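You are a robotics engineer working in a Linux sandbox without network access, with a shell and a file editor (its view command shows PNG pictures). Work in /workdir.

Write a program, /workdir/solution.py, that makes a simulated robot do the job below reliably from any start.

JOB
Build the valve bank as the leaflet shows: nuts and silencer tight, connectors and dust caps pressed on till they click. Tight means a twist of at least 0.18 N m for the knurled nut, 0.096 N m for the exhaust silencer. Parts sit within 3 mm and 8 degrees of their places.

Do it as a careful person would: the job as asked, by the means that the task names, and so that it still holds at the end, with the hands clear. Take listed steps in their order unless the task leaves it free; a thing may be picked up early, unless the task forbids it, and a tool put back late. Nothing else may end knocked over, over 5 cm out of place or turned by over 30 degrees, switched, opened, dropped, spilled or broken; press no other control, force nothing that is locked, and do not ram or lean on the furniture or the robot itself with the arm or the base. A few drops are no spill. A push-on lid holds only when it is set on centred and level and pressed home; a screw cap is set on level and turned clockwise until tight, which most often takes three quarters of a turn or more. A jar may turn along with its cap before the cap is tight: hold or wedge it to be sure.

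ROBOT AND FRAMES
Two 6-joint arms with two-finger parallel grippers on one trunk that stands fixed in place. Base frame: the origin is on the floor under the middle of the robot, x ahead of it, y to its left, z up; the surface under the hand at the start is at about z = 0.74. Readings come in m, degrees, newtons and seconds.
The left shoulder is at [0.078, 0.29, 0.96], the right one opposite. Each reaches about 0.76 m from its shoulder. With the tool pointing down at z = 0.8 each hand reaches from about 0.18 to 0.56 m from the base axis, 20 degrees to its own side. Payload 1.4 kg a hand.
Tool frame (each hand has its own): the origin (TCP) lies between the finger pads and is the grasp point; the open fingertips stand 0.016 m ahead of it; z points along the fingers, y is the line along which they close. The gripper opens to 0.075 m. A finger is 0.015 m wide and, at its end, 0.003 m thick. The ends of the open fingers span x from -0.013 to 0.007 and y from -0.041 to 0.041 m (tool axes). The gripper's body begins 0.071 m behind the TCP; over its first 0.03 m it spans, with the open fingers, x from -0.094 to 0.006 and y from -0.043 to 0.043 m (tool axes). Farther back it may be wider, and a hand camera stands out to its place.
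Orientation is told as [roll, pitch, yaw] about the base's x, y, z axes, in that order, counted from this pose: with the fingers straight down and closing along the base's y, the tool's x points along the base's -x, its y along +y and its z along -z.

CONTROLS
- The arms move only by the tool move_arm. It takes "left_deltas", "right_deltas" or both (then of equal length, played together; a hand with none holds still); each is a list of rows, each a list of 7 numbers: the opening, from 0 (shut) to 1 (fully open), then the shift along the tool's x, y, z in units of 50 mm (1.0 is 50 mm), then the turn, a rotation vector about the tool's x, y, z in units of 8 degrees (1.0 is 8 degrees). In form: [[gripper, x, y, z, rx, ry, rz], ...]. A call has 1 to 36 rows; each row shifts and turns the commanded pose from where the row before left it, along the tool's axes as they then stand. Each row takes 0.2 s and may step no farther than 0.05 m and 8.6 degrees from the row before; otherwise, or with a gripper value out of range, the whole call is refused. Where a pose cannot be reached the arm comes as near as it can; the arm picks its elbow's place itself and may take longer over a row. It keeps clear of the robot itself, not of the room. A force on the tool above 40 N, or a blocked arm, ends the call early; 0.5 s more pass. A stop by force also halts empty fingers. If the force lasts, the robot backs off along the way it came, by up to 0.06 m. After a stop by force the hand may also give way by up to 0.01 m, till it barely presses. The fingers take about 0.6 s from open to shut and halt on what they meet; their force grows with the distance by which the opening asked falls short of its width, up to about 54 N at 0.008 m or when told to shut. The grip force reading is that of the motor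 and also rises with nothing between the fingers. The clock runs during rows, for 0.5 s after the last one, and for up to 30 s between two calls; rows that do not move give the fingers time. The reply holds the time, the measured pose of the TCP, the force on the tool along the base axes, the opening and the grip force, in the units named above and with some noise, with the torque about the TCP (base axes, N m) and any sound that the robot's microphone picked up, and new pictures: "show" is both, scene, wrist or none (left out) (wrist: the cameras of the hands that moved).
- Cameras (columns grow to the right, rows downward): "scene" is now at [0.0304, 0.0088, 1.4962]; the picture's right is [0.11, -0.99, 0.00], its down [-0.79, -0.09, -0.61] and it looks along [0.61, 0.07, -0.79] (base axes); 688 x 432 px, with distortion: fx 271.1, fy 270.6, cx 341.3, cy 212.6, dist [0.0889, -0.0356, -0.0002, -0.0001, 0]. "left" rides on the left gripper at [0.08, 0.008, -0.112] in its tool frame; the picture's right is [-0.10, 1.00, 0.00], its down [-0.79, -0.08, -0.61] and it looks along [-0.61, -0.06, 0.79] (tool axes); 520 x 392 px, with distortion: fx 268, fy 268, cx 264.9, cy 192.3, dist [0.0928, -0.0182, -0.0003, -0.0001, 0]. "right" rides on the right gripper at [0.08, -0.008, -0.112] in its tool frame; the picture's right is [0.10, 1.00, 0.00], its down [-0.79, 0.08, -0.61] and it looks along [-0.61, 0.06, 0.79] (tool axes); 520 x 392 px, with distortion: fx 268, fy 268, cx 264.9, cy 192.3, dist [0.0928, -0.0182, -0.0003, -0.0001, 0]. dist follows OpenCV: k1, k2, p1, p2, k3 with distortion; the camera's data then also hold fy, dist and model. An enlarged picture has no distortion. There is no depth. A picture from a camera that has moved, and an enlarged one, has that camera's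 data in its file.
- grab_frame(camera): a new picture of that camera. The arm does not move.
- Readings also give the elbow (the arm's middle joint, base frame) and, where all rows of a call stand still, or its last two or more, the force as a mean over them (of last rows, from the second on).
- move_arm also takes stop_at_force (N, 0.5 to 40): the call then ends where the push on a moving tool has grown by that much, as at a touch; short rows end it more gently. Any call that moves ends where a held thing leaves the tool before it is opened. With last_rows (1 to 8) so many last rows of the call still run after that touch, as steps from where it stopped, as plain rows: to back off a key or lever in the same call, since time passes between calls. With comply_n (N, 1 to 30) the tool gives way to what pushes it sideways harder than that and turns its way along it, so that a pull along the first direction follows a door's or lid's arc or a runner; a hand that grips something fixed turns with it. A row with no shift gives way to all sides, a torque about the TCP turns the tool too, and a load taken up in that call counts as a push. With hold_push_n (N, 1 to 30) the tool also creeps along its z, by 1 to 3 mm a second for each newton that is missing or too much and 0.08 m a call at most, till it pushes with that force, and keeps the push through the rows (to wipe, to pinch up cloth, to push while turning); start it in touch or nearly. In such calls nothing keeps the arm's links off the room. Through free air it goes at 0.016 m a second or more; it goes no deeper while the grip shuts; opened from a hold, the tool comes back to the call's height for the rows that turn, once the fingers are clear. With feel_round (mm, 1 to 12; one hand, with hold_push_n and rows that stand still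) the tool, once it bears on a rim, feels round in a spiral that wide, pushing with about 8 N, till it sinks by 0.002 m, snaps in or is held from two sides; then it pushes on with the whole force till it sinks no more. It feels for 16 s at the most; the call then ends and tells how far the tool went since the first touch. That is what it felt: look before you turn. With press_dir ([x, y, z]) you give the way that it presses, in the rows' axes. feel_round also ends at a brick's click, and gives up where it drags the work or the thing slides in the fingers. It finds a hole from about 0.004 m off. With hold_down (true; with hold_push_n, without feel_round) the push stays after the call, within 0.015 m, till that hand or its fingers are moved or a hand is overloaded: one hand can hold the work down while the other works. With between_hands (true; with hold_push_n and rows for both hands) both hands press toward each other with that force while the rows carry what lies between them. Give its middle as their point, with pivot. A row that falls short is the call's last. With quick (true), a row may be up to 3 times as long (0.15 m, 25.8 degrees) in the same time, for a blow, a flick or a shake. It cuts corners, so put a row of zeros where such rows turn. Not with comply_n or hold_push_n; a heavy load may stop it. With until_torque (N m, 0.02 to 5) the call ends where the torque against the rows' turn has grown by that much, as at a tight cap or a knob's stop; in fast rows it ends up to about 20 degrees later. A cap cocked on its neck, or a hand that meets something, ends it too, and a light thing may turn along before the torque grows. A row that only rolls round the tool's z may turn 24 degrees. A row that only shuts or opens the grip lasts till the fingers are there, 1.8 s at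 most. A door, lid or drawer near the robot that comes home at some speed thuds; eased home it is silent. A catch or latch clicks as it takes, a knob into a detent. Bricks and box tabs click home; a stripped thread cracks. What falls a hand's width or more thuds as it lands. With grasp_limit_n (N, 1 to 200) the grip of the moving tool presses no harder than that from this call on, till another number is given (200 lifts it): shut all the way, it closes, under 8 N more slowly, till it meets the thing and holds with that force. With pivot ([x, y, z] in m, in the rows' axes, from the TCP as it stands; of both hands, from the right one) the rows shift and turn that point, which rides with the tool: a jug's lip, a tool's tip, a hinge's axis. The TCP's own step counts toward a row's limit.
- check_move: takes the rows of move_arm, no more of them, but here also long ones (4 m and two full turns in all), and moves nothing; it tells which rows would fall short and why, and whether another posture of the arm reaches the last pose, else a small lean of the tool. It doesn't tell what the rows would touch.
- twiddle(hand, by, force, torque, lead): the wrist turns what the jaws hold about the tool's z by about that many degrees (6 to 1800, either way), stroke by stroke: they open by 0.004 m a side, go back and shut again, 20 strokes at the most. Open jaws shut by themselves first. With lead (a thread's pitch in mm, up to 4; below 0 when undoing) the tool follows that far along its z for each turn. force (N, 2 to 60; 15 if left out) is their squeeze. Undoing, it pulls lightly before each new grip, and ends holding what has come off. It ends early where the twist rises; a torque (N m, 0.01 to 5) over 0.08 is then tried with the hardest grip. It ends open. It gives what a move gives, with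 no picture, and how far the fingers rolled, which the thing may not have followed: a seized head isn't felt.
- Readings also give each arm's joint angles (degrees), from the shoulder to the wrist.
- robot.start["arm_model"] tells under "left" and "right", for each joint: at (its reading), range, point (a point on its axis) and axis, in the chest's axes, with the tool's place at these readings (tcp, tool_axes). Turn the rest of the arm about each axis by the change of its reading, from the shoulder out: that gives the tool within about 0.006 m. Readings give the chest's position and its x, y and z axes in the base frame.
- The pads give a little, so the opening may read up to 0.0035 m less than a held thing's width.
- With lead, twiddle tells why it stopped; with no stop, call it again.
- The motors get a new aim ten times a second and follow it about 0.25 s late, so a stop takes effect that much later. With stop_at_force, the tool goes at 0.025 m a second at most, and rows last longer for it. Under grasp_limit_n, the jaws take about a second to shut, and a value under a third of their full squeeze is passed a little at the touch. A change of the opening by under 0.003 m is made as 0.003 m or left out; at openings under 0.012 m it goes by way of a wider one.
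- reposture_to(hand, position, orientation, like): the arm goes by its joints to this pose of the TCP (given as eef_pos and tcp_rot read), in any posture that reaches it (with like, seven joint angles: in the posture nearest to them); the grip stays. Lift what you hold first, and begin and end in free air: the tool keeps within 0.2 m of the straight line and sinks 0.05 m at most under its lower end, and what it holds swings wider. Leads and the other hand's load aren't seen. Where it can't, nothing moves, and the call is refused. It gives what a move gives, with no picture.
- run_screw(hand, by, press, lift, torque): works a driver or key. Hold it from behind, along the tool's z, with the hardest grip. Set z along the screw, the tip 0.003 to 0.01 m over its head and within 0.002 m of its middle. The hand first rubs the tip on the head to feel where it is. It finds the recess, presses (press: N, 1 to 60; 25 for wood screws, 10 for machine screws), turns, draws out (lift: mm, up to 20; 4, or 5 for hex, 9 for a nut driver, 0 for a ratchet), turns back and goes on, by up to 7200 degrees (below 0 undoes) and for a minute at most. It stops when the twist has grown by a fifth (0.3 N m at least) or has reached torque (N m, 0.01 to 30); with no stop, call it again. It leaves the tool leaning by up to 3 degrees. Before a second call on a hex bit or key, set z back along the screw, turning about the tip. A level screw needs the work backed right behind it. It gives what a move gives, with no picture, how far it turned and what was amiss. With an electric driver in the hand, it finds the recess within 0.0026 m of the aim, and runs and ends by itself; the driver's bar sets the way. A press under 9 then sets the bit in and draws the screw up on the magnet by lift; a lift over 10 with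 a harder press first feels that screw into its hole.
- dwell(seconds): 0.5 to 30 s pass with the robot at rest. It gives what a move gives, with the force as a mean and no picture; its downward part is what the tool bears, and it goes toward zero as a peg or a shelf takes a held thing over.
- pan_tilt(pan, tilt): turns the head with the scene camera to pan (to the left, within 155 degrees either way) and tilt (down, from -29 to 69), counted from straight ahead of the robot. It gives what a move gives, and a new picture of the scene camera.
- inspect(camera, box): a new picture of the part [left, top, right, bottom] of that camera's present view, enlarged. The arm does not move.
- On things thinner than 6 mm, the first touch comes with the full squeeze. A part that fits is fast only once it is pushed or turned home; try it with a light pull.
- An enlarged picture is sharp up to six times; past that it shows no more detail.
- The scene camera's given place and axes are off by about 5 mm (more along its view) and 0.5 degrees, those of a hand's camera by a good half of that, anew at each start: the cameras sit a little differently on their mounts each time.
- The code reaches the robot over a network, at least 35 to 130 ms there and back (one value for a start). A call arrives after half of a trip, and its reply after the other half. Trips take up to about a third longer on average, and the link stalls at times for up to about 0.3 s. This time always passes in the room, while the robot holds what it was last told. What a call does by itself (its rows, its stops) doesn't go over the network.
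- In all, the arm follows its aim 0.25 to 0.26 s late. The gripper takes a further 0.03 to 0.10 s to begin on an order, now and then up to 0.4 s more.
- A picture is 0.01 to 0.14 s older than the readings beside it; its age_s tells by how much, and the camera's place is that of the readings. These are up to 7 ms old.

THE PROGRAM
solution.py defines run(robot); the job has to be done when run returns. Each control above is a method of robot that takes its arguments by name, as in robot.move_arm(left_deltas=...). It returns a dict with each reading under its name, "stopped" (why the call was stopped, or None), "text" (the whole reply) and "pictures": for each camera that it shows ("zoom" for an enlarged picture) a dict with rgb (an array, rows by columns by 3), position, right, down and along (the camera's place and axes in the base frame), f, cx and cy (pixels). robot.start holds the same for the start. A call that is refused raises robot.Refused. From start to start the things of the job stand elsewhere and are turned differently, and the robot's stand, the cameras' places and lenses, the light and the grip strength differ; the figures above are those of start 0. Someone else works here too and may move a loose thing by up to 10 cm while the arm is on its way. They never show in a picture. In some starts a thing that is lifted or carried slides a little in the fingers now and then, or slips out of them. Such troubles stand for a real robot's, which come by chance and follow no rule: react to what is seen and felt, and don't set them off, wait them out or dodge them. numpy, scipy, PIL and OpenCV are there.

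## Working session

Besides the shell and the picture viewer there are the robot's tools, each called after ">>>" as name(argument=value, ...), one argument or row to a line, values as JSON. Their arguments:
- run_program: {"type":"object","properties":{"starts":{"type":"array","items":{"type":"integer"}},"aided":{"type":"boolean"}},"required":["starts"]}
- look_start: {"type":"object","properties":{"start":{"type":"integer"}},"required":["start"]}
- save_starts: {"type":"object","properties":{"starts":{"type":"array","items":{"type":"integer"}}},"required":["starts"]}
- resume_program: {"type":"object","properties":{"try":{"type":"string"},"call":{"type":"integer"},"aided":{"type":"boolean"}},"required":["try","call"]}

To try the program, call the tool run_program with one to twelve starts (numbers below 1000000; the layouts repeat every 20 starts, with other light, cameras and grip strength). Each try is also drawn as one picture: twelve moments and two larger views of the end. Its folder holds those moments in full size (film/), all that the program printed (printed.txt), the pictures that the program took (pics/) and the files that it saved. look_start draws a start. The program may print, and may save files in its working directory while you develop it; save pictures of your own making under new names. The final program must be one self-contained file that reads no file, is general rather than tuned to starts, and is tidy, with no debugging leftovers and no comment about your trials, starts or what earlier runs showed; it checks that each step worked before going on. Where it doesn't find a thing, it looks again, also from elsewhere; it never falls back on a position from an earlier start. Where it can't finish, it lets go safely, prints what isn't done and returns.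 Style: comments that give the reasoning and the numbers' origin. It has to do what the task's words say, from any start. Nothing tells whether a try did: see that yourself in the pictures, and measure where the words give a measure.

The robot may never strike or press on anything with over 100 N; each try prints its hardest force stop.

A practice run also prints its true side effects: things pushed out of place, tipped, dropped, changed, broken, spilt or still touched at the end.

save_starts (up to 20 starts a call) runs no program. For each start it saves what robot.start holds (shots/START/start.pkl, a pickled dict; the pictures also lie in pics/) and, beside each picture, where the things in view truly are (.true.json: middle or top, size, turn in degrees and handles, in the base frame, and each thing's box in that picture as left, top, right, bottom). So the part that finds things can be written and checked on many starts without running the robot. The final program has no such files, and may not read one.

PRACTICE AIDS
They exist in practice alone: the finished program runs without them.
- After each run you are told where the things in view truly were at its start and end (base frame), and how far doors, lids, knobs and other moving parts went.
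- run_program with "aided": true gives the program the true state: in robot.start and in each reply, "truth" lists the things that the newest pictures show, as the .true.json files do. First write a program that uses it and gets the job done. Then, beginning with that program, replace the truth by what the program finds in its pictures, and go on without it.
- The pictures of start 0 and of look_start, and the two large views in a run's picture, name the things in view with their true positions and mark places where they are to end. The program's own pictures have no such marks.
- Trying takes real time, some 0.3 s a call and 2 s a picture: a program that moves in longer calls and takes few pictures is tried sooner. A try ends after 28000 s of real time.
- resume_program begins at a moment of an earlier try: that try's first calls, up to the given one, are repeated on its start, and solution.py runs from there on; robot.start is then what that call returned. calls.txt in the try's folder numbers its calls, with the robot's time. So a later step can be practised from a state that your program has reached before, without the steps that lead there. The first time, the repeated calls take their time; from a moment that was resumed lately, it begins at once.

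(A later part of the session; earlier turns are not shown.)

```bash
cd /workdir && ls && wc -l src/*.py && cat src/00_head.py src/10_geom.py src/20_shape.py src/30_models.py
```

```text
__pycache__
ba.py
build.py
cp.py
dbg.py
dev.py
dims.json
exp1.py
exp2.py
exp3.py
exp4.py
exp5.py
exp6.py
exp7.py
exp8.py
exp9.py
explib.py
grid.py
ja.py
jp.py
kin.py
lastpics.py
lib0.py
mont.py
pics
plot.py
pmodel.py
runs
shots
solution.py
src
start0
t1.py
t10.py
t11.py
t12.py
t13.py
t14.py
t15.py
t2.py
t3.py
t4.py
t5.py
t6.py
t7.py
t8.py
t9.py
tmp
   10 src/00_head.py
   71 src/10_geom.py
  123 src/20_shape.py
   92 src/30_models.py
  192 src/40_fit.py
  281 src/50_hand.py
  769 total
"""Builds the valve bank."""

import math

import cv2
import numpy as np
from scipy.spatial import ConvexHull
from scipy.spatial.transform import Rotation


# ---------------------------------------------------------------- poses
# Lengths are millimetres throughout; a pose is a 4 x 4 matrix.

UP = np.array([0.0, 0.0, 1.0])
TOOL_DOWN = np.diag([-1.0, 1.0, -1.0])      # tool axes at roll = pitch = yaw = 0


def unit(v):
    return v / np.linalg.norm(v, axis=-1, keepdims=True)


def turn(vector):
    """Rotation matrix of a rotation vector in radians."""
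    return cv2.Rodrigues(np.asarray(vector, float))[0]


def turn_vector(rot):
    return Rotation.from_matrix(rot).as_rotvec()


def yawed(degrees):
    return turn(math.radians(degrees) * UP)


def pose(position=(0, 0, 0), rot=None):
    out = np.eye(4)
    out[:3, 3] = position
    if rot is not None:
        out[:3, :3] = rot
    return out


def inverse(a):
    return pose(-a[:3, :3].T @ a[:3, 3], a[:3, :3].T)


def carry(a, points):
    """Points of the frame a, told in a's parent frame."""
    return np.asarray(points, float) @ a[:3, :3].T + a[:3, 3]


def nudged(a, step, about=None):
    """The pose shifted by step[:3] and turned by step[3:] about a point (its origin by default)."""
    about = a[:3, 3] if about is None else np.asarray(about, float)
    rot = turn(step[3:])
    return pose(about + rot @ (a[:3, 3] - about) + step[:3], rot @ a[:3, :3])


def gap(a, b):
    """The step that takes pose a to pose b."""
    return np.r_[b[:3, 3] - a[:3, 3], turn_vector(b[:3, :3] @ a[:3, :3].T)]


def tidy_rot(rot):
    u, _, v = np.linalg.svd(rot)
    return u @ v


def yaw_of(a):
    return math.degrees(math.atan2(a[1, 0] - a[0, 1], a[0, 0] + a[1, 1]))


def lean_of(a):
    """Degrees between the pose's z and the vertical."""
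    return math.degrees(math.acos(np.clip(a[2, 2], -1, 1)))


def wrapped(degrees, period=360.0):
    return (degrees + period / 2) % period - period / 2


# ---------------------------------------------------------------- shapes

class Shape:
    """A rigid thing as a camera sees it: points on its edges, and convex solids that hide them."""

    def __init__(self, step=1.0):
        self.step = step                    # spacing of the edge points
        self.points = np.zeros((0, 3))
        self.tangents = np.zeros((0, 3))
        self.cones = []                     # x, y, r0, z0, r1, z1: their outline depends on the view
        self.solids = []                    # (planes, centre, radius)

    def _edge(self, points, tangents):
        self.points = np.vstack([self.points, points])
        self.tangents = np.vstack([self.tangents, tangents])

    def line(self, a, b):
        a, b = np.array(a, float), np.array(b, float)
        count = int(np.linalg.norm(b - a) / self.step - 0.63)      # keep off the corners
        if count > 0:
            share = (np.arange(count) + 1.0) / (count + 1)
            self._edge(a + share[:, None] * (b - a), np.tile(unit(b - a), (count, 1)))
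        return self

    def loop(self, corners):
        for a, b in zip(corners, np.roll(corners, -1, axis=0)):
            self.line(a, b)
        return self

    def circle(self, r, z, x=0.0, y=0.0):
        angle = np.linspace(0, 2 * np.pi, max(12, int(2 * np.pi * r / self.step + 0.37)), endpoint=False)
        c, s = np.cos(angle), np.sin(angle)
        self._edge(np.c_[x + r * c, y + r * s, z + 0 * c], np.c_[-s, c, 0 * c])
        return self

    def solid(self, corners):
        """The convex hull of the corners hides what lies behind it."""
        corners = np.array(corners, float)
        planes = np.unique(ConvexHull(corners).equations.round(5), axis=0)
        centre = (corners.min(axis=0) + corners.max(axis=0)) / 2
        self.solids.append((planes, centre, np.linalg.norm(corners - centre, axis=1).max()))
        return self

    def prism(self, sides, levels, x=0.0, y=0.0, foot=True):
        """Upright prism. sides: (direction in degrees, distance); levels: (z, inset), for chamfers."""
        angle, reach = np.array(sides, float).T
        normals = np.c_[np.cos(np.radians(angle)), np.sin(np.radians(angle))]
        pairs = np.stack([normals, np.roll(normals, -1, axis=0)], axis=1)
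        loops = []
        for z, inset in levels:
            corners = np.linalg.solve(pairs, np.c_[reach, np.roll(reach, -1)][..., None] - inset)[..., 0]
            loops.append(np.c_[corners + (x, y), np.full(len(corners), z)])
        for corners in loops[0 if foot else 1:]:
            self.loop(corners)
        for lower, upper in zip(loops, loops[1:]):
            for a, b in zip(lower, upper):
                self.line(a, b)
        return self.solid(np.vstack(loops))

    def box(self, x0, x1, y0, y1, z0, z1, chamfer=0.0, foot=True):
        levels = [(z0, 0), (z1 - chamfer, 0), (z1, chamfer)] if chamfer else [(z0, 0), (z1, 0)]
        return self.prism([(0, x1), (90, y1), (180, -x0), (270, -y0)], levels, foot=foot)

    def lathe(self, profile, x=0.0, y=0.0, foot=True):
        """Upright turned body with a convex profile of (r, z), from the bottom up."""
        for r, z in profile[0 if foot else 1:]:
            self.circle(r, z, x, y)
        self.cones += [(x, y, *a, *b) for a, b in zip(profile, profile[1:]) if b[1] - a[1] > 2]
        angle = np.radians(np.arange(0, 360, 18))
        return self.solid([(x + r * math.cos(a), y + r * math.sin(a), z) for r, z in profile for a in angle])

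    def add(self, other, at):
        """Take in another shape; its turned bodies keep their outline only if it stands upright."""
        self._edge(carry(at, other.points), other.tangents @ at[:3, :3].T)
        if at[2, 2] > 0.999:
            for x, y, r0, z0, r1, z1 in other.cones:
                x, y, z = carry(at, (x, y, 0))
                self.cones.append((x, y, r0, z0 + z, r1, z1 + z))
        for planes, centre, radius in other.solids:
            normals = planes[:, :3] @ at[:3, :3].T
            self.solids.append((np.c_[normals, planes[:, 3] - normals @ at[:3, 3]], carry(at, centre), radius))
        return self

    def edges(self, eye):
        """All edge points and their tangents for an eye at this place, hidden or not."""
        points, tangents = [self.points], [self.tangents]
        for x, y, r0, z0, r1, z1 in self.cones:
            radius_at_eye = r0 + (r1 - r0) * (eye[2] - z0) / (z1 - z0)
            spread = math.acos(np.clip(radius_at_eye / max(math.hypot(eye[0] - x, eye[1] - y), 1e-6), -1, 1))
            count = max(1, int((z1 - z0) / self.step - 0.63))
            share = (np.arange(count)[:, None] + 1.0) / (count + 1)
            for angle in math.atan2(eye[1] - y, eye[0] - x) + np.array([spread, -spread]):
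                a, b = (np.array([x + r * math.cos(angle), y + r * math.sin(angle), z]) for r, z in ((r0, z0), (r1, z1)))
                points.append(a + share * (b - a))
                tangents.append(np.tile(unit(b - a), (count, 1)))
        return np.vstack(points), np.vstack(tangents)

    def hides(self, points, eye, grow=-0.12):
        """Which points lie behind a solid. Solids are shrunk a little, so as not to hide their own edges."""
        hidden = np.zeros(len(points), bool)
        rays = unit(eye - points)
        for planes, centre, radius in self.solids:
            along = ((centre - points) * rays).sum(axis=1)
            miss = ((centre - points) ** 2).sum(axis=1) - along ** 2
            near = np.flatnonzero(~hidden & (miss < (radius + abs(grow)) ** 2) & (along > -radius))
            if len(near):
                outside = points[near] @ planes[:, :3].T + planes[:, 3] - grow
                rate = rays[near] @ planes[:, :3].T
                cross = -outside / np.where(np.abs(rate) < 1e-9, 1e-9, rate)
                enter = np.where(rate <= -1e-9, cross, 0).max(axis=1)
                leave = np.where(rate > -1e-9, cross, np.inf).min(axis=1)
                hidden[near] = (leave > np.maximum(enter, 0)) & (enter < np.linalg.norm(eye - points[near], axis=1))
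        return hidden


def hexagon(across_flats, start=0):
    return [(start + 60 * k, across_flats / 2) for k in range(6)]


def square(side):
    return [(90 * k, side / 2) for k in range(4)]


# ---------------------------------------------------------------- the things
# Sizes were measured by fitting these shapes to close pictures from several sides.
# The bank's frame: origin on the block's top at the middle tube, x away from its label, y left.

TABLE_Z = 740.0
MAT_Z = 748.0
BLOCK_Z = 774.0
STATIONS = (72.0, 0.0, -72.0)       # y of the three tubes, from the left
TUBE_TOP = 71.0
NIPPLE_X, NIPPLE_TOP = -37.0, 14.0
EXHAUST = (-22.2, -123.9)
PLUG_X, PLUG_Z = 37.0, 30.0         # where a connector sits, in its coil's frame


def bank_shape(step):
    s = Shape(step)
    s.box(-60.25, 59.65, -179.4, 139.35, -34, -30.8, foot=False)
    # The block's edges are bevelled: in front its lower rim shows, at the back its upper one.
    s.loop(np.array([(-52.05, -148, -0.3), (-52.05, 108, -0.3), (29.6, 108, 0), (29.6, -148, 0)]))
    s.solid([(x, y, z) for y in (-148, 108) for x, z in ((-52.05, -0.3), (29.6, 0), (-52.05, -31), (29.6, -31))])
    s.circle(5.3, 0, *EXHAUST)
    for y in STATIONS:
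        s.lathe([(4.96, 0), (4.96, 58.1)], 0, y)
        s.lathe([(4.05, 58.7), (4.05, 69.8), (2.9, 70.9)], 0, y, foot=False)
        for side in (1, -1):
            s.lathe([(2, 0), (2, 19)], 10, y + side * 20.8, foot=False)
        s.prism(hexagon(17), [(0.85, 0), (3.9, 0), (4.85, 0.95)], NIPPLE_X, y)
        s.lathe([(5.95, 4.85), (5.95, 12.9), (4.95, 13.9)], NIPPLE_X, y, foot=False).circle(2.85, 13.9, NIPPLE_X, y)
    for side in (1, -1):            # the clamps only hide things
        s.solid([(x, -20 + side * y, z) for x in (-15, 15) for y in (120, 151) for z in (-0.5, 10)])
        s.solid([(x, -20 + side * y, z) for x in (-15, 15) for y in (127, 151) for z in (-31, 0)])
    return s


def washer_shape(step, radius, height, bore):
    profile = [(radius - 0.55, 0), (radius, 0.55), (radius, height - 0.62), (radius - 0.62, height)]
    return Shape(step).lathe(profile).circle(bore, height)


def cap_shape(step):
    return Shape(step).lathe([(8.45, 0), (9, 0.55), (9, 13.3), (8.28, 14)]).circle(9, 9.9).circle(9, 11.15)


def coil_shape(step):
    s = Shape(step).box(-18.1, 17.8, -18, 18, 0, 42).circle(5.25, 42).circle(10.5, 42)
    s.loop(np.array([(-18.2, y, z) for y, z in ((13.2, 10.1), (13.2, 32.55), (-13.2, 32.55), (-13.2, 10.1))]))
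    s.box(16, 49.8, -16.1, 16.1, 1.8, 30, 2.05)
    s.box(27.9, 46.1, -9.1, 9.1, 30, 34.8, foot=False)
    for y in (5, -5):
        s.box(32, 38, y - 0.5, y + 0.5, 34.8, 44, foot=False)
    return s.box(41.5, 42.5, -3, 3, 34.8, 44, foot=False)


def connector_shape(step):
    s = Shape(step).prism(square(28), [(0, 0), (15, 0)])
    s.prism([(45 * k, 18.95 if k % 2 else 14) for k in range(8)], [(16.2, 0), (28.85, 0)])
    top = np.array([(x, y, 30.05) for x, y in ((12.8, 12.8), (-12.8, 12.8), (-12.8, -12.8), (12.8, -12.8))])
    return s.loop(top).solid(np.vstack([top, top * (1, 1, 0.5)])).circle(3.95, 30.4)


def silencer_shape(step):
    """The origin is at the underside of the hexagon."""
    s = Shape(step).prism(hexagon(18.25), [(0, 1), (1, 0), (8, 0), (9, 1)])
    return s.lathe([(7.97, 10), (6.2, 27.05), (5.2, 28.05)])


FINGERTIP = np.array([5.5, 0.0, 16.0])      # the fingers' farthest corner, in the tool's frame
FULL_OPENING = 75.0


def finger_outline():
    """The outline of the fully open fingers, as the hand's camera sees it."""
    s = Shape(1.0)
    for side in (1, -1):
        for path in ([(7, 0, 13.7), (7, 2.8, 13.7)],
                     [(7, 2.2, 13.7), (7, 7.0, -12.9), (7, 22.6, -50.2)],
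                     [(-6.85, 0, 12.75), (-17.45, 0, 0.75), (-38.6, 0, -32.2)]):
            path = (np.array(path) + (0, FULL_OPENING / 2, 0)) * (1, side, 1)
            for a, b in zip(path, path[1:]):
                s.line(a, b)
    return s


def gripper_solids(opening):
    s = Shape().solid([(x, y, z) for x in (-94, 7) for y in (-75, 75) for z in (-60, -100)])
    sections = [(16, 5.5, 4, 2.3), (12.8, 7, -7, 2.6), (0.75, 7, -17.5, 4.8), (-13, 7, -27, 7.1), (-62, 7, -60, 31)]
    for side in (1, -1):
        for part in (sections[:4], sections[3:]):
            s.solid([(x, side * (opening / 2 + y), z) for z, front, back, thick in part for x in (front, back) for y in (0, thick)])
    return s
```

```bash
cd /workdir && cat src/40_fit.py src/50_hand.py
```

```text
# ---------------------------------------------------------------- fitting shapes to pictures

class Picture:
    """One picture with its lens. Points are told in the camera's frame (right, down, along)."""

    def __init__(self, data):
        self.rgb = np.ascontiguousarray(data["rgb"], np.uint8)
        self.height, self.width = self.rgb.shape[:2]
        self.focal = np.array([data["f"], data.get("fy", data["f"])], float)
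        self.centre = np.array([data["cx"], data["cy"]], float)
        self.k1, self.k2 = data["dist"][:2] if "dist" in data else (0.0, 0.0)
        self.camera = pose(1000 * np.array(data["position"]),
                           tidy_rot(np.array([data["right"], data["down"], data["along"]]).T))
        self.smooth = cv2.GaussianBlur(self.rgb.astype(np.float32), (0, 0), 0.7)
        # Most pixels lie on plain surfaces, so the median gradient is the grain's.
        self.grain = float(np.median(self._contrast(self.smooth[::3, 2:] - self.smooth[::3, :-2], self.smooth[::3, 1:-1])))

    @staticmethod
    def _contrast(difference, level):
        """Colour difference, raised in the dark, where an edge of the same contrast is fainter."""
        return np.linalg.norm(difference, axis=-1) / np.sqrt(level.mean(axis=-1) + 20) * 10

    def pixels(self, points):
        flat = points[..., :2] / np.maximum(points[..., 2:], 1e-6)
        r2 = np.minimum((flat ** 2).sum(axis=-1, keepdims=True), 4.0)
        return flat * (1 + self.k1 * r2 + self.k2 * r2 ** 2) * self.focal + self.centre

    def rays(self, pixels):
        bent = (np.asarray(pixels, float) - self.centre) / self.focal
        flat = bent
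        for _ in range(6):
            r2 = (flat ** 2).sum(axis=-1, keepdims=True)
            flat = bent / (1 + self.k1 * r2 + self.k2 * r2 ** 2)
        return np.concatenate([flat, np.ones_like(flat[..., :1])], axis=-1)

    def inside(self, pixels, margin=3):
        return ((pixels > margin) & (pixels < (self.width - 1 - margin, self.height - 1 - margin))).all(axis=-1)

    def box_round(self, point, span):
        """The box to enlarge for span mm across at a point; enlarging is sharp up to six times."""
        size = np.array([self.width, self.height], float)
        half = size / 2 * np.clip(span * self.focal[0] / point[2] / self.width, 1 / 6, 0.999)
        middle = np.clip(self.pixels(point), half, size - half)
        return [int(round(v)) for v in (*(middle - half), *(middle + half))]

    def colours(self, pixels):
        pixels = np.asarray(pixels, np.float32)
        flat = pixels.reshape(len(pixels), -1, 2)
        out = cv2.remap(self.smooth, flat, None, cv2.INTER_LINEAR, borderMode=cv2.BORDER_REPLICATE)
        return out.reshape(pixels.shape[:-1] + (3,))

    def profiles(self, pixels, normals, reach):
        """Edge strength across each pixel's edge, from -reach to reach, averaged over 5 px along it."""
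        across = np.arange(-reach - 1, reach + 2)[None, :, None] * normals[:, None]
        along = (normals[:, ::-1] * (-1, 1))[:, None]
        colour = sum(self.colours(pixels[:, None] + across + k * along) for k in (-2, -1, 0, 1, 2)) / 5
        return self._contrast(colour[:, 2:] - colour[:, :-2], colour[:, 1:-1])

    def nearest_edges(self, pixels, normals, reach):
        """Distance from each pixel to the likeliest edge along its normal, and that edge's weight."""
        strength = self.profiles(pixels, normals, reach + 1)
        before, here, after = strength[:, :-2], strength[:, 1:-1], strength[:, 2:]
        floor = 1.2 * self.grain + 1.5
        weight = np.where((here >= before) & (here > after) & (here > floor), 1 - (floor / np.maximum(here, floor)) ** 0.7, 0)
        offset = np.arange(-reach, reach + 1) + 0.5 * (after - before) / np.maximum(2 * here - before - after, 1e-6)
        best = np.argmax(weight * np.exp(-1.5 * np.minimum(offset / reach, 3) ** 2), axis=1)
        rows = np.arange(len(best))
        return np.clip(offset[rows, best], -reach - 1, reach + 1), weight[rows, best]


def visible_edges(picture, shape, at, blockers=()):
    """Indices of the shape's edge points that this picture shows, with all points and tangents.

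    at is the shape's pose in the camera's frame; blockers are (shape, pose, margin) in front of it.
    """
    eye = inverse(at)[:3, 3]
    points, tangents = shape.edges(eye)
    seen = carry(at, points)
    steep = np.linalg.norm(np.cross(unit(points - eye), tangents), axis=1) > 0.25     # not seen end on
    index = np.flatnonzero((seen[:, 2] > 30) & picture.inside(picture.pixels(seen)) & steep)
    for other, other_at, margin in blockers:
        back = inverse(other_at)
        index = index[~other.hides(carry(back, seen[index]), back[:3, 3], margin)]
    return index[~shape.hides(points[index], eye)], points, tangents


def edge_normals(picture, at, points, tangents):
    pixels = picture.pixels(carry(at, points))
    along = unit(picture.pixels(carry(at, points + 0.05 * tangents)) - pixels)
    return pixels, along[:, ::-1] * (1, -1)


def slide_onto(picture, shape, at, reach, blockers=(), about=(0, 0, 0)):
    """Turn the view so that the shape's edges best cover the picture's, trying all shifts up to reach mm."""
    index, points, tangents = visible_edges(picture, shape, at, blockers)
    if len(index) < 10:
        return at
    index = index[::max(1, len(index) // 500)]
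    pixels, normals = edge_normals(picture, at, points[index], tangents[index])
    middle = carry(at, about)
    reach_px = reach * picture.focal[0] / middle[2]
    shrink = max(1.0, reach_px / 20)         # search on a coarser picture when the way is long
    small = cv2.resize(picture.smooth, None, fx=1 / shrink, fy=1 / shrink, interpolation=cv2.INTER_AREA)
    gx, gy = (cv2.Sobel(small, cv2.CV_32F, *order, scale=0.25) for order in ((1, 0), (0, 1)))
    span = int(reach_px / shrink) + 1
    spots = np.round((pixels + 0.5) / shrink - 0.5).astype(int)
    sector = np.round(np.arctan2(normals[:, 1], normals[:, 0]) / np.pi * 8).astype(int) % 8
    score = np.zeros((2 * span + 1,) * 2, np.float32)
    for k in np.unique(sector):
        c, s = math.cos(k * np.pi / 8), math.sin(k * np.pi / 8)
        # An edge counts only as far as it runs the right way, and a strong one little more than a weak one.
        match = picture._contrast(c * gx + s * gy, small) - picture._contrast(c * gy - s * gx, small)
        match = np.tanh(np.maximum(match, 0) / (2 * picture.grain + 8)).astype(np.float32)
        match = np.pad(cv2.GaussianBlur(match, (0, 0), 1.0), (span, span + 1))
        for u, v in spots[sector == k]:
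            score += match[v:v + 2 * span + 1, u:u + 2 * span + 1]
    v, u = np.unravel_index(np.argmax(score), score.shape)
    anchor = np.median(pixels, axis=0)
    a, b = unit(picture.rays([anchor, anchor + (np.array([u, v]) - span) * shrink]))
    return nudged(at, np.r_[0, 0, 0, np.cross(a, b)], (0, 0, 0))


class Fit:
    """A fitted pose, its covariance (steps in the camera's frame) and the share of edge points found."""

    def __init__(self, at, covariance, share, count):
        self.at, self.covariance, self.share, self.count = at, covariance, share, count


def spread(shift, degrees, axes=None):
    """Inverse covariance of a pose from its standard errors along and about the given axes."""
    weights = np.diag(1 / np.r_[np.broadcast_to(shift, 3), np.radians(np.broadcast_to(degrees, 3))] ** 2)
    both = np.kron(np.eye(2), np.eye(3) if axes is None else axes)
    return both @ weights @ both.T


def fit_shape(pictures, shape, start, prior, trust, blockers=(), reaches=(6, 4, 3, 2, 2)):
    """Pose of a shape in the frame of the camera that took all the pictures.

    The pose is drawn toward prior with the inverse covariance trust. Each round matches the edge
    points to edges within a reach (px), then solves with outliers weighted down.
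    """
    at = start
    normal_matrix, found, total = trust, 0, 0
    for reach in reaches:
        matches = []
        for picture in pictures:
            index, points, tangents = visible_edges(picture, shape, at, blockers)
            if len(index):
                pixels, normals = edge_normals(picture, at, points[index], tangents[index])
                offset, weight = picture.nearest_edges(pixels, normals, reach)
                matches.append((picture, points[index], normals, pixels + offset[:, None] * normals, weight))
        for _ in range(3):
            normal_matrix, pull, found, total = trust.copy(), trust @ gap(at, prior), 0, 0
            for picture, points, normals, targets, weight in matches:
                seen = carry(at, points)
                pixels = picture.pixels(seen)
                error = ((targets - pixels) * normals).sum(axis=1)
                slope = np.stack([((picture.pixels(seen + 0.01 * e) - pixels) * normals).sum(axis=1) / 0.01
                                  for e in np.eye(3)], axis=1)
                jacobian = np.c_[slope, np.cross(seen - at[:3, 3], slope)]
                # An edge is good to 0.3 px and the model to 0.06 mm; neighbours share their errors,
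                # so some eight points count as one.
                variance = 0.3 ** 2 + (0.06 * picture.focal[0] / seen[:, 2]) ** 2
                w = weight / (1 + error ** 2 / (variance + (reach / 4) ** 2)) ** 2 / variance / 8
                normal_matrix += jacobian.T @ (w[:, None] * jacobian)
                pull += jacobian.T @ (w * error)
                found += np.count_nonzero((weight > 0.1) & (error ** 2 < 6 * variance))
                total += len(error)
            at = nudged(at, np.linalg.solve(normal_matrix, pull))
    return Fit(at, np.linalg.inv(normal_matrix), found / max(total, 1), total)


def search_shape(picture, shape, prior, covariance, blockers=(), enough=0.7):
    """Fit a shape from a rough pose: where it is expected and, unless that fits well, wherever it could be."""
    trust = np.linalg.inv(covariance)
    sideways = math.sqrt(np.linalg.eigvalsh(covariance[:2, :2])[-1])
    best = None
    if sideways < 1.5:
        best = fit_shape([picture], shape, prior, prior, trust, blockers)
    twist = max(math.sqrt(covariance[5, 5]), 0.02)
    for roll in (0, 1, -1, 2, -2):
        if best and best.share > enough:
            break
        start = slide_onto(picture, shape, nudged(prior, np.r_[0, 0, 0, 0, 0, roll * twist]), 4 + 3 * sideways, blockers)
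        fit = fit_shape([picture], shape, start, prior, trust / 2, blockers, reaches=(12, 10, 8, 6, 4, 3, 2, 2))
        fit = fit_shape([picture], shape, fit.at, prior, trust, blockers, reaches=(2,))
        if not best or fit.share > best.share:
            best = fit
    return best


# ---------------------------------------------------------------- an arm and its hand

def skew(v):
    return np.array([[0, -v[2], v[1]], [v[2], 0, -v[0]], [-v[1], v[0], 0]])


def hand_rot(yaw, tilt):
    """Tool axes with the fingers leaning outward by tilt degrees, in the direction yaw."""
    return yawed(yaw) @ turn((0, -math.radians(tilt), 0)) @ TOOL_DOWN


class Chain:
    """The arm's kinematics, from robot.start["arm_model"]; the third entry there is no joint."""

    JOINTS = [0, 1, 3, 4, 5, 6]

    def __init__(self, model, chest):
        self.home = np.radians(model["at"])[self.JOINTS]
        self.limits = np.radians(model["range"])[self.JOINTS]
        self.points = carry(chest, 1000 * np.array(model["point"])[self.JOINTS])
        self.axes = unit(np.array(model["axis"])[self.JOINTS]) @ chest[:3, :3].T
        self.tool = chest @ pose(1000 * np.array(model["tcp"]), tidy_rot(np.array(model["tool_axes"]).T))

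    def forward(self, q):
        """The tool's pose and its Jacobian."""
        frame, points, axes = np.eye(4), [], []
        for point, axis, angle in zip(self.points, self.axes, q - self.home):
            points.append(carry(frame, point))
            axes.append(frame[:3, :3] @ axis)
            rot = turn(axis * angle)
            frame = frame @ pose(point - rot @ point, rot)
        tool = frame @ self.tool
        return tool, np.vstack([np.cross(axes, tool[:3, 3] - np.array(points)).T, np.transpose(axes)])

    def solve(self, target, q):
        """Joint angles for a tool pose, from a first guess, and the mm by which they miss it."""
        scale = np.array([1, 1, 1, 200, 200, 200.0])
        for _ in range(40):
            tool, jacobian = self.forward(q)
            miss, jacobian = scale * gap(tool, target), scale[:, None] * jacobian
            if np.linalg.norm(miss) < 0.02:
                break
            step = np.linalg.solve(jacobian.T @ jacobian + 10 * np.eye(6), jacobian.T @ miss)
            q = np.clip(q + step * min(1, 0.3 / np.abs(step).max()), *self.limits.T)
        return q, float(np.linalg.norm(miss))

    def slack(self, target):
        """Degrees left before the elbow is straight or a wrist joint is at its end; below 0 out of reach."""
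        q, miss = self.solve(target, self.home)
        q = np.degrees(q)
        return -miss if miss > 0.5 else min(q[2] - 12, 2 * (88 - abs(q[3])), 2 * (88 - abs(q[4] - 90)), 118 - abs(q[5]))


class PoseError:
    """Kalman filter for the step from the tool's read pose to its true one, fed by the hand's pictures.

    The step is linear in: an offset of each joint, an offset of the whole arm, the sag of the three
    pitch joints, the play in the base joint, a smooth rest (random waves over the joint angles) and
    a passing rest that is forgotten as the arm moves on. The sizes are those seen when the hands'
    cameras were located on the bank from a few dozen poses.
    """

    PLAY = math.radians(0.14)
    PASSING = np.array([0.5, 0.5, 0.6, 0.002, 0.002, 0.0015])

    def __init__(self, chain):
        self.chain = chain
        random = np.random.default_rng(0)
        self.waves = random.normal(size=(24, 6)) / 0.6
        self.phases = random.uniform(0, 2 * np.pi, 24)
        self.state = np.zeros(6 + 6 + 4 + 3 + 1 + 6 * 24)
        self.covariance = np.eye(len(self.state))
        self.state[19] = 2.5                # the play is scaled so that its usual size is 2.5 deviations
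        self.joints, self.play = chain.home, 0.0

    def play_at(self, q):
        """The base joint's link lags its motor: -1 to 1 across the play."""
        return float(np.clip(self.play - (q[0] - self.joints[0]) / self.PLAY, -1, 1))

    def kept(self, q):
        return math.exp(-np.abs(q - self.joints).max() / math.radians(25))

    def features(self, q):
        tool, jacobian = self.chain.forward(q)
        arm = tool[:3, 3] - (490, 0, BLOCK_Z)
        whole = np.c_[np.eye(6, 3) * 5, np.r_[np.cross(UP, arm), UP] * 0.01]
        lever = np.abs(jacobian[2, 1:4]) / (450, 250, 150)      # the load's lever on each pitch joint
        waves = np.cos(self.waves @ q + self.phases) / math.sqrt(12)
        return np.c_[np.diag(self.PASSING) * self.kept(q), jacobian * math.radians(2.2), whole,
                     jacobian[:, 1:4] * lever * math.radians(1.0), jacobian[:, 0] * self.play_at(q) * self.PLAY / 2.5,
                     np.kron(waves, np.diag([1, 1, 1, 0.002, 0.002, 0.002]))]

    def at(self, q):
        return self.features(q) @ self.state

    def moved(self, q, forget=0.0):
        kept = self.kept(q) * (1 - forget)
        self.state[:6] *= kept
        self.covariance[:6] *= kept
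        self.covariance[:, :6] *= kept
        self.covariance[:6, :6] += (1 - kept ** 2) * np.eye(6)
        self.play, self.joints = self.play_at(q), q

    def learn(self, link, before, after, step):
        """Take in a fit that moved link @ state by step and shrank its covariance from before to after."""
        gain = self.covariance @ link.T @ np.linalg.inv(before)
        self.state = self.state + gain @ step
        self.covariance = self.covariance - gain @ (before - after) @ gain.T


class Hand:
    """Moves are given as true poses of the tool; the pose error is taken off before they are sent."""

    # From pressing a fingertip on the block: the joints' stiffness (N mm per radian), and the
    # share of the way to the aim by which the readings run ahead of the links.
    STIFFNESS = np.array([80.0, 80, 80, 10, 10, 10]) * 1000
    FLEX = 0.09

    def __init__(self, robot, side):
        self.robot, self.side = robot, side
        start = robot.start
        chest = pose(1000 * np.array(start["chest position"]), tidy_rot(np.array(start["chest axes"]).T))
        self.chain = Chain(start["arm_model"][side], chest)
        self.error = PoseError(self.chain)
        self.sounds = []
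        self.take(start)
        self.aim = self.read
        self.opening = self.width
        self.load = None                    # (shape, its pose in the tool's frame) of what the hand holds
        self.lens = Picture(start["pictures"][side])
        self.nominal_mount = inverse(self.lens.camera) @ self.read  # the tool in the camera's frame
        self.mount = self.nominal_mount

    # ---- readings

    def take(self, reply):
        key = self.side + "_"
        if key + "eef_pos" not in reply:
            return reply
        rot = Rotation.from_euler("xyz", reply[key + "tcp_rot"], degrees=True).as_matrix() @ TOOL_DOWN
        self.set_read(pose(1000 * np.array(reply[key + "eef_pos"]), rot))
        self.width = 1000 * reply[key + "grip_width"]
        self.force = np.array(reply[key + "contact_force"])
        self.torque = np.array(reply[key + "ft_torque"])
        self.stopped = reply["stopped"]
        self.rest = None
        self.reply = reply
        return reply

    def set_read(self, read):
        self.read = read
        self.joints = self.chain.solve(read, self.error.joints)[0]
        self.error.moved(self.joints)

    @property
    def tool(self):
        return nudged(self.read, self.error.at(self.joints) - self.FLEX * gap(self.read, self.aim))

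    @property
    def camera(self):
        return self.tool @ inverse(self.mount)

    def reading_for(self, target):
        q, read = self.joints, nudged(target, -self.error.at(self.joints))
        for _ in range(2):
            q = self.chain.solve(read, q)[0]
            read = nudged(target, -self.error.at(q))
        return read

    def leaning(self, read, point, push, twist=0.0):
        """The aim at which a tool held at this reading bears down on a point with push (N) and twists it (N m)."""
        q = self.chain.solve(read, self.joints)[0]
        tool, jacobian = self.chain.forward(q)
        force = -push * UP
        wrench = np.r_[force, np.cross(tool[:3, :3] @ point, force) + 1000 * twist * UP]
        return self.chain.forward(q + jacobian.T @ wrench / self.STIFFNESS)[0] if push or twist else read

    # ---- moving

    def rows_to(self, aims, openings=None):
        rows = []
        for k, aim in enumerate(aims):
            step = inverse(self.aim) @ aim
            opening = self.opening if openings is None else openings[k]
            rows.append([float(v) for v in (np.clip(opening / FULL_OPENING, 0, 1), *step[:3, 3] / 50,
                                            *np.degrees(turn_vector(step[:3, :3])) / 8)])
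            self.aim = aim
        return rows

    def send(self, aims, openings=None, **options):
        """Play one row for each aim. False if the call was stopped or fell short."""
        for first in range(0, len(aims), 36):
            rows = self.rows_to(aims[first:first + 36], openings and openings[first:first + 36])
            reply = self.take(self.robot.move_arm(**{self.side + "_deltas": rows}, **options))
            if self.stopped or "out of reach" in reply["text"]:
                self.aim = self.read        # the robot's own aim starts again from about here
                return False
        return True

    @staticmethod
    def between(a, b, step, degrees=7.0):
        way = gap(a, b)
        count = max(1, math.ceil(np.linalg.norm(way[:3]) / step), math.ceil(np.degrees(np.linalg.norm(way[3:])) / degrees))
        return [nudged(a, way * k / count) for k in range(1, count + 1)]

    def move(self, *targets, step=30.0, **options):
        """Straight lines through the targets, easing into the last one."""
        aims = [self.aim]
        for target in targets:
            aims += self.between(aims[-1], self.reading_for(target), step)
        aims[-1:] = [nudged(aims[-2], share * gap(aims[-2], aims[-1])) for share in (0.6, 0.9, 1.0, 1.0)]
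        return self.send(aims[1:], **options)

    def settle(self, target, level=0.5, height=1.0, tries=8, point=FINGERTIP):
        """Correct the aim until a point of the tool is within these mm of where the target has it."""
        for _ in range(tries + 1):
            miss = carry(target, point) - carry(self.tool, point)
            if math.hypot(*miss[:2]) < level and abs(miss[2]) < height:
                return True
            if _ < tries:
                aim = nudged(self.aim, 0.7 * gap(self.read, self.reading_for(target)))
                self.send(self.between(self.aim, aim, 10.0) + [aim])
        return False

    def grip(self, opening, **options):
        self.opening = opening
        self.send([self.aim] * 3, **options)

    # ---- looking

    def picture(self, point=None, span=None):
        """A picture of the hand's camera: the whole view, or span mm across round a point of the room."""
        if point is None:
            picture = Picture(self.take(self.robot.grab_frame(camera=self.side))["pictures"][self.side])
        else:
            box = self.lens.box_round(carry(inverse(self.camera), point), span)
            picture = Picture(self.take(self.robot.inspect(camera=self.side, box=box))["pictures"]["zoom"])
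        # A picture comes without readings, but the camera's place in it tells how the arm has crept on.
        if self.rest is None:
            self.rest = inverse(picture.camera) @ self.read
        self.set_read(picture.camera @ self.rest)
        return picture

    def blockers(self, margin=1.0, load=True):
        out = [(gripper_solids(self.width), self.mount, margin)]
        if self.load and load:
            out.append((self.load[0], self.mount @ self.load[1], margin))
        return out

    def calibrate(self):
        """Find where the camera sits on its mount, from the outline of the open fingers."""
        pictures = [self.picture(), self.picture(carry(self.tool, (-5, 0, -8)), 130)]
        outline = finger_outline()
        start = pose(slide_onto(pictures[0], outline, self.nominal_mount, 8)[:3, 3], self.nominal_mount[:3, :3])
        fit = fit_shape(pictures, outline, start, self.nominal_mount, spread(2.5, 0.25), reaches=(8, 6, 4, 3, 2, 2))
        self.mount = fit.at
        return fit.share

    def sight(self, picture, shape, where, doubt=None, others=(), least=0.5):
        """Fit a shape that stands at about where (covariance doubt), learn from it, and return its pose.

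        None if less than the least share of its edges is found.
        """
        camera = self.camera
        back = inverse(camera)
        prior = back @ where
        to_camera = np.kron(np.eye(2), back[:3, :3])
        lever = np.eye(6)
        lever[:3, 3:] = -skew(where[:3, 3] - self.read[:3, 3])
        link = -to_camera @ lever @ self.error.features(self.joints)
        own = np.linalg.inv(spread(0.1, 0.04)) + (0 if doubt is None else doubt)
        before = link @ self.error.covariance @ link.T + to_camera @ own @ to_camera.T
        blockers = self.blockers() + [(other, back @ at, 0.5) for other, at in others]
        fit = search_shape(picture, shape, prior, before, blockers)
        self.last_fit = fit
        if fit.share < least or fit.count < 30:
            return None
        self.error.learn(link, before, fit.covariance, gap(prior, fit.at))
        return self.camera @ fit.at
```

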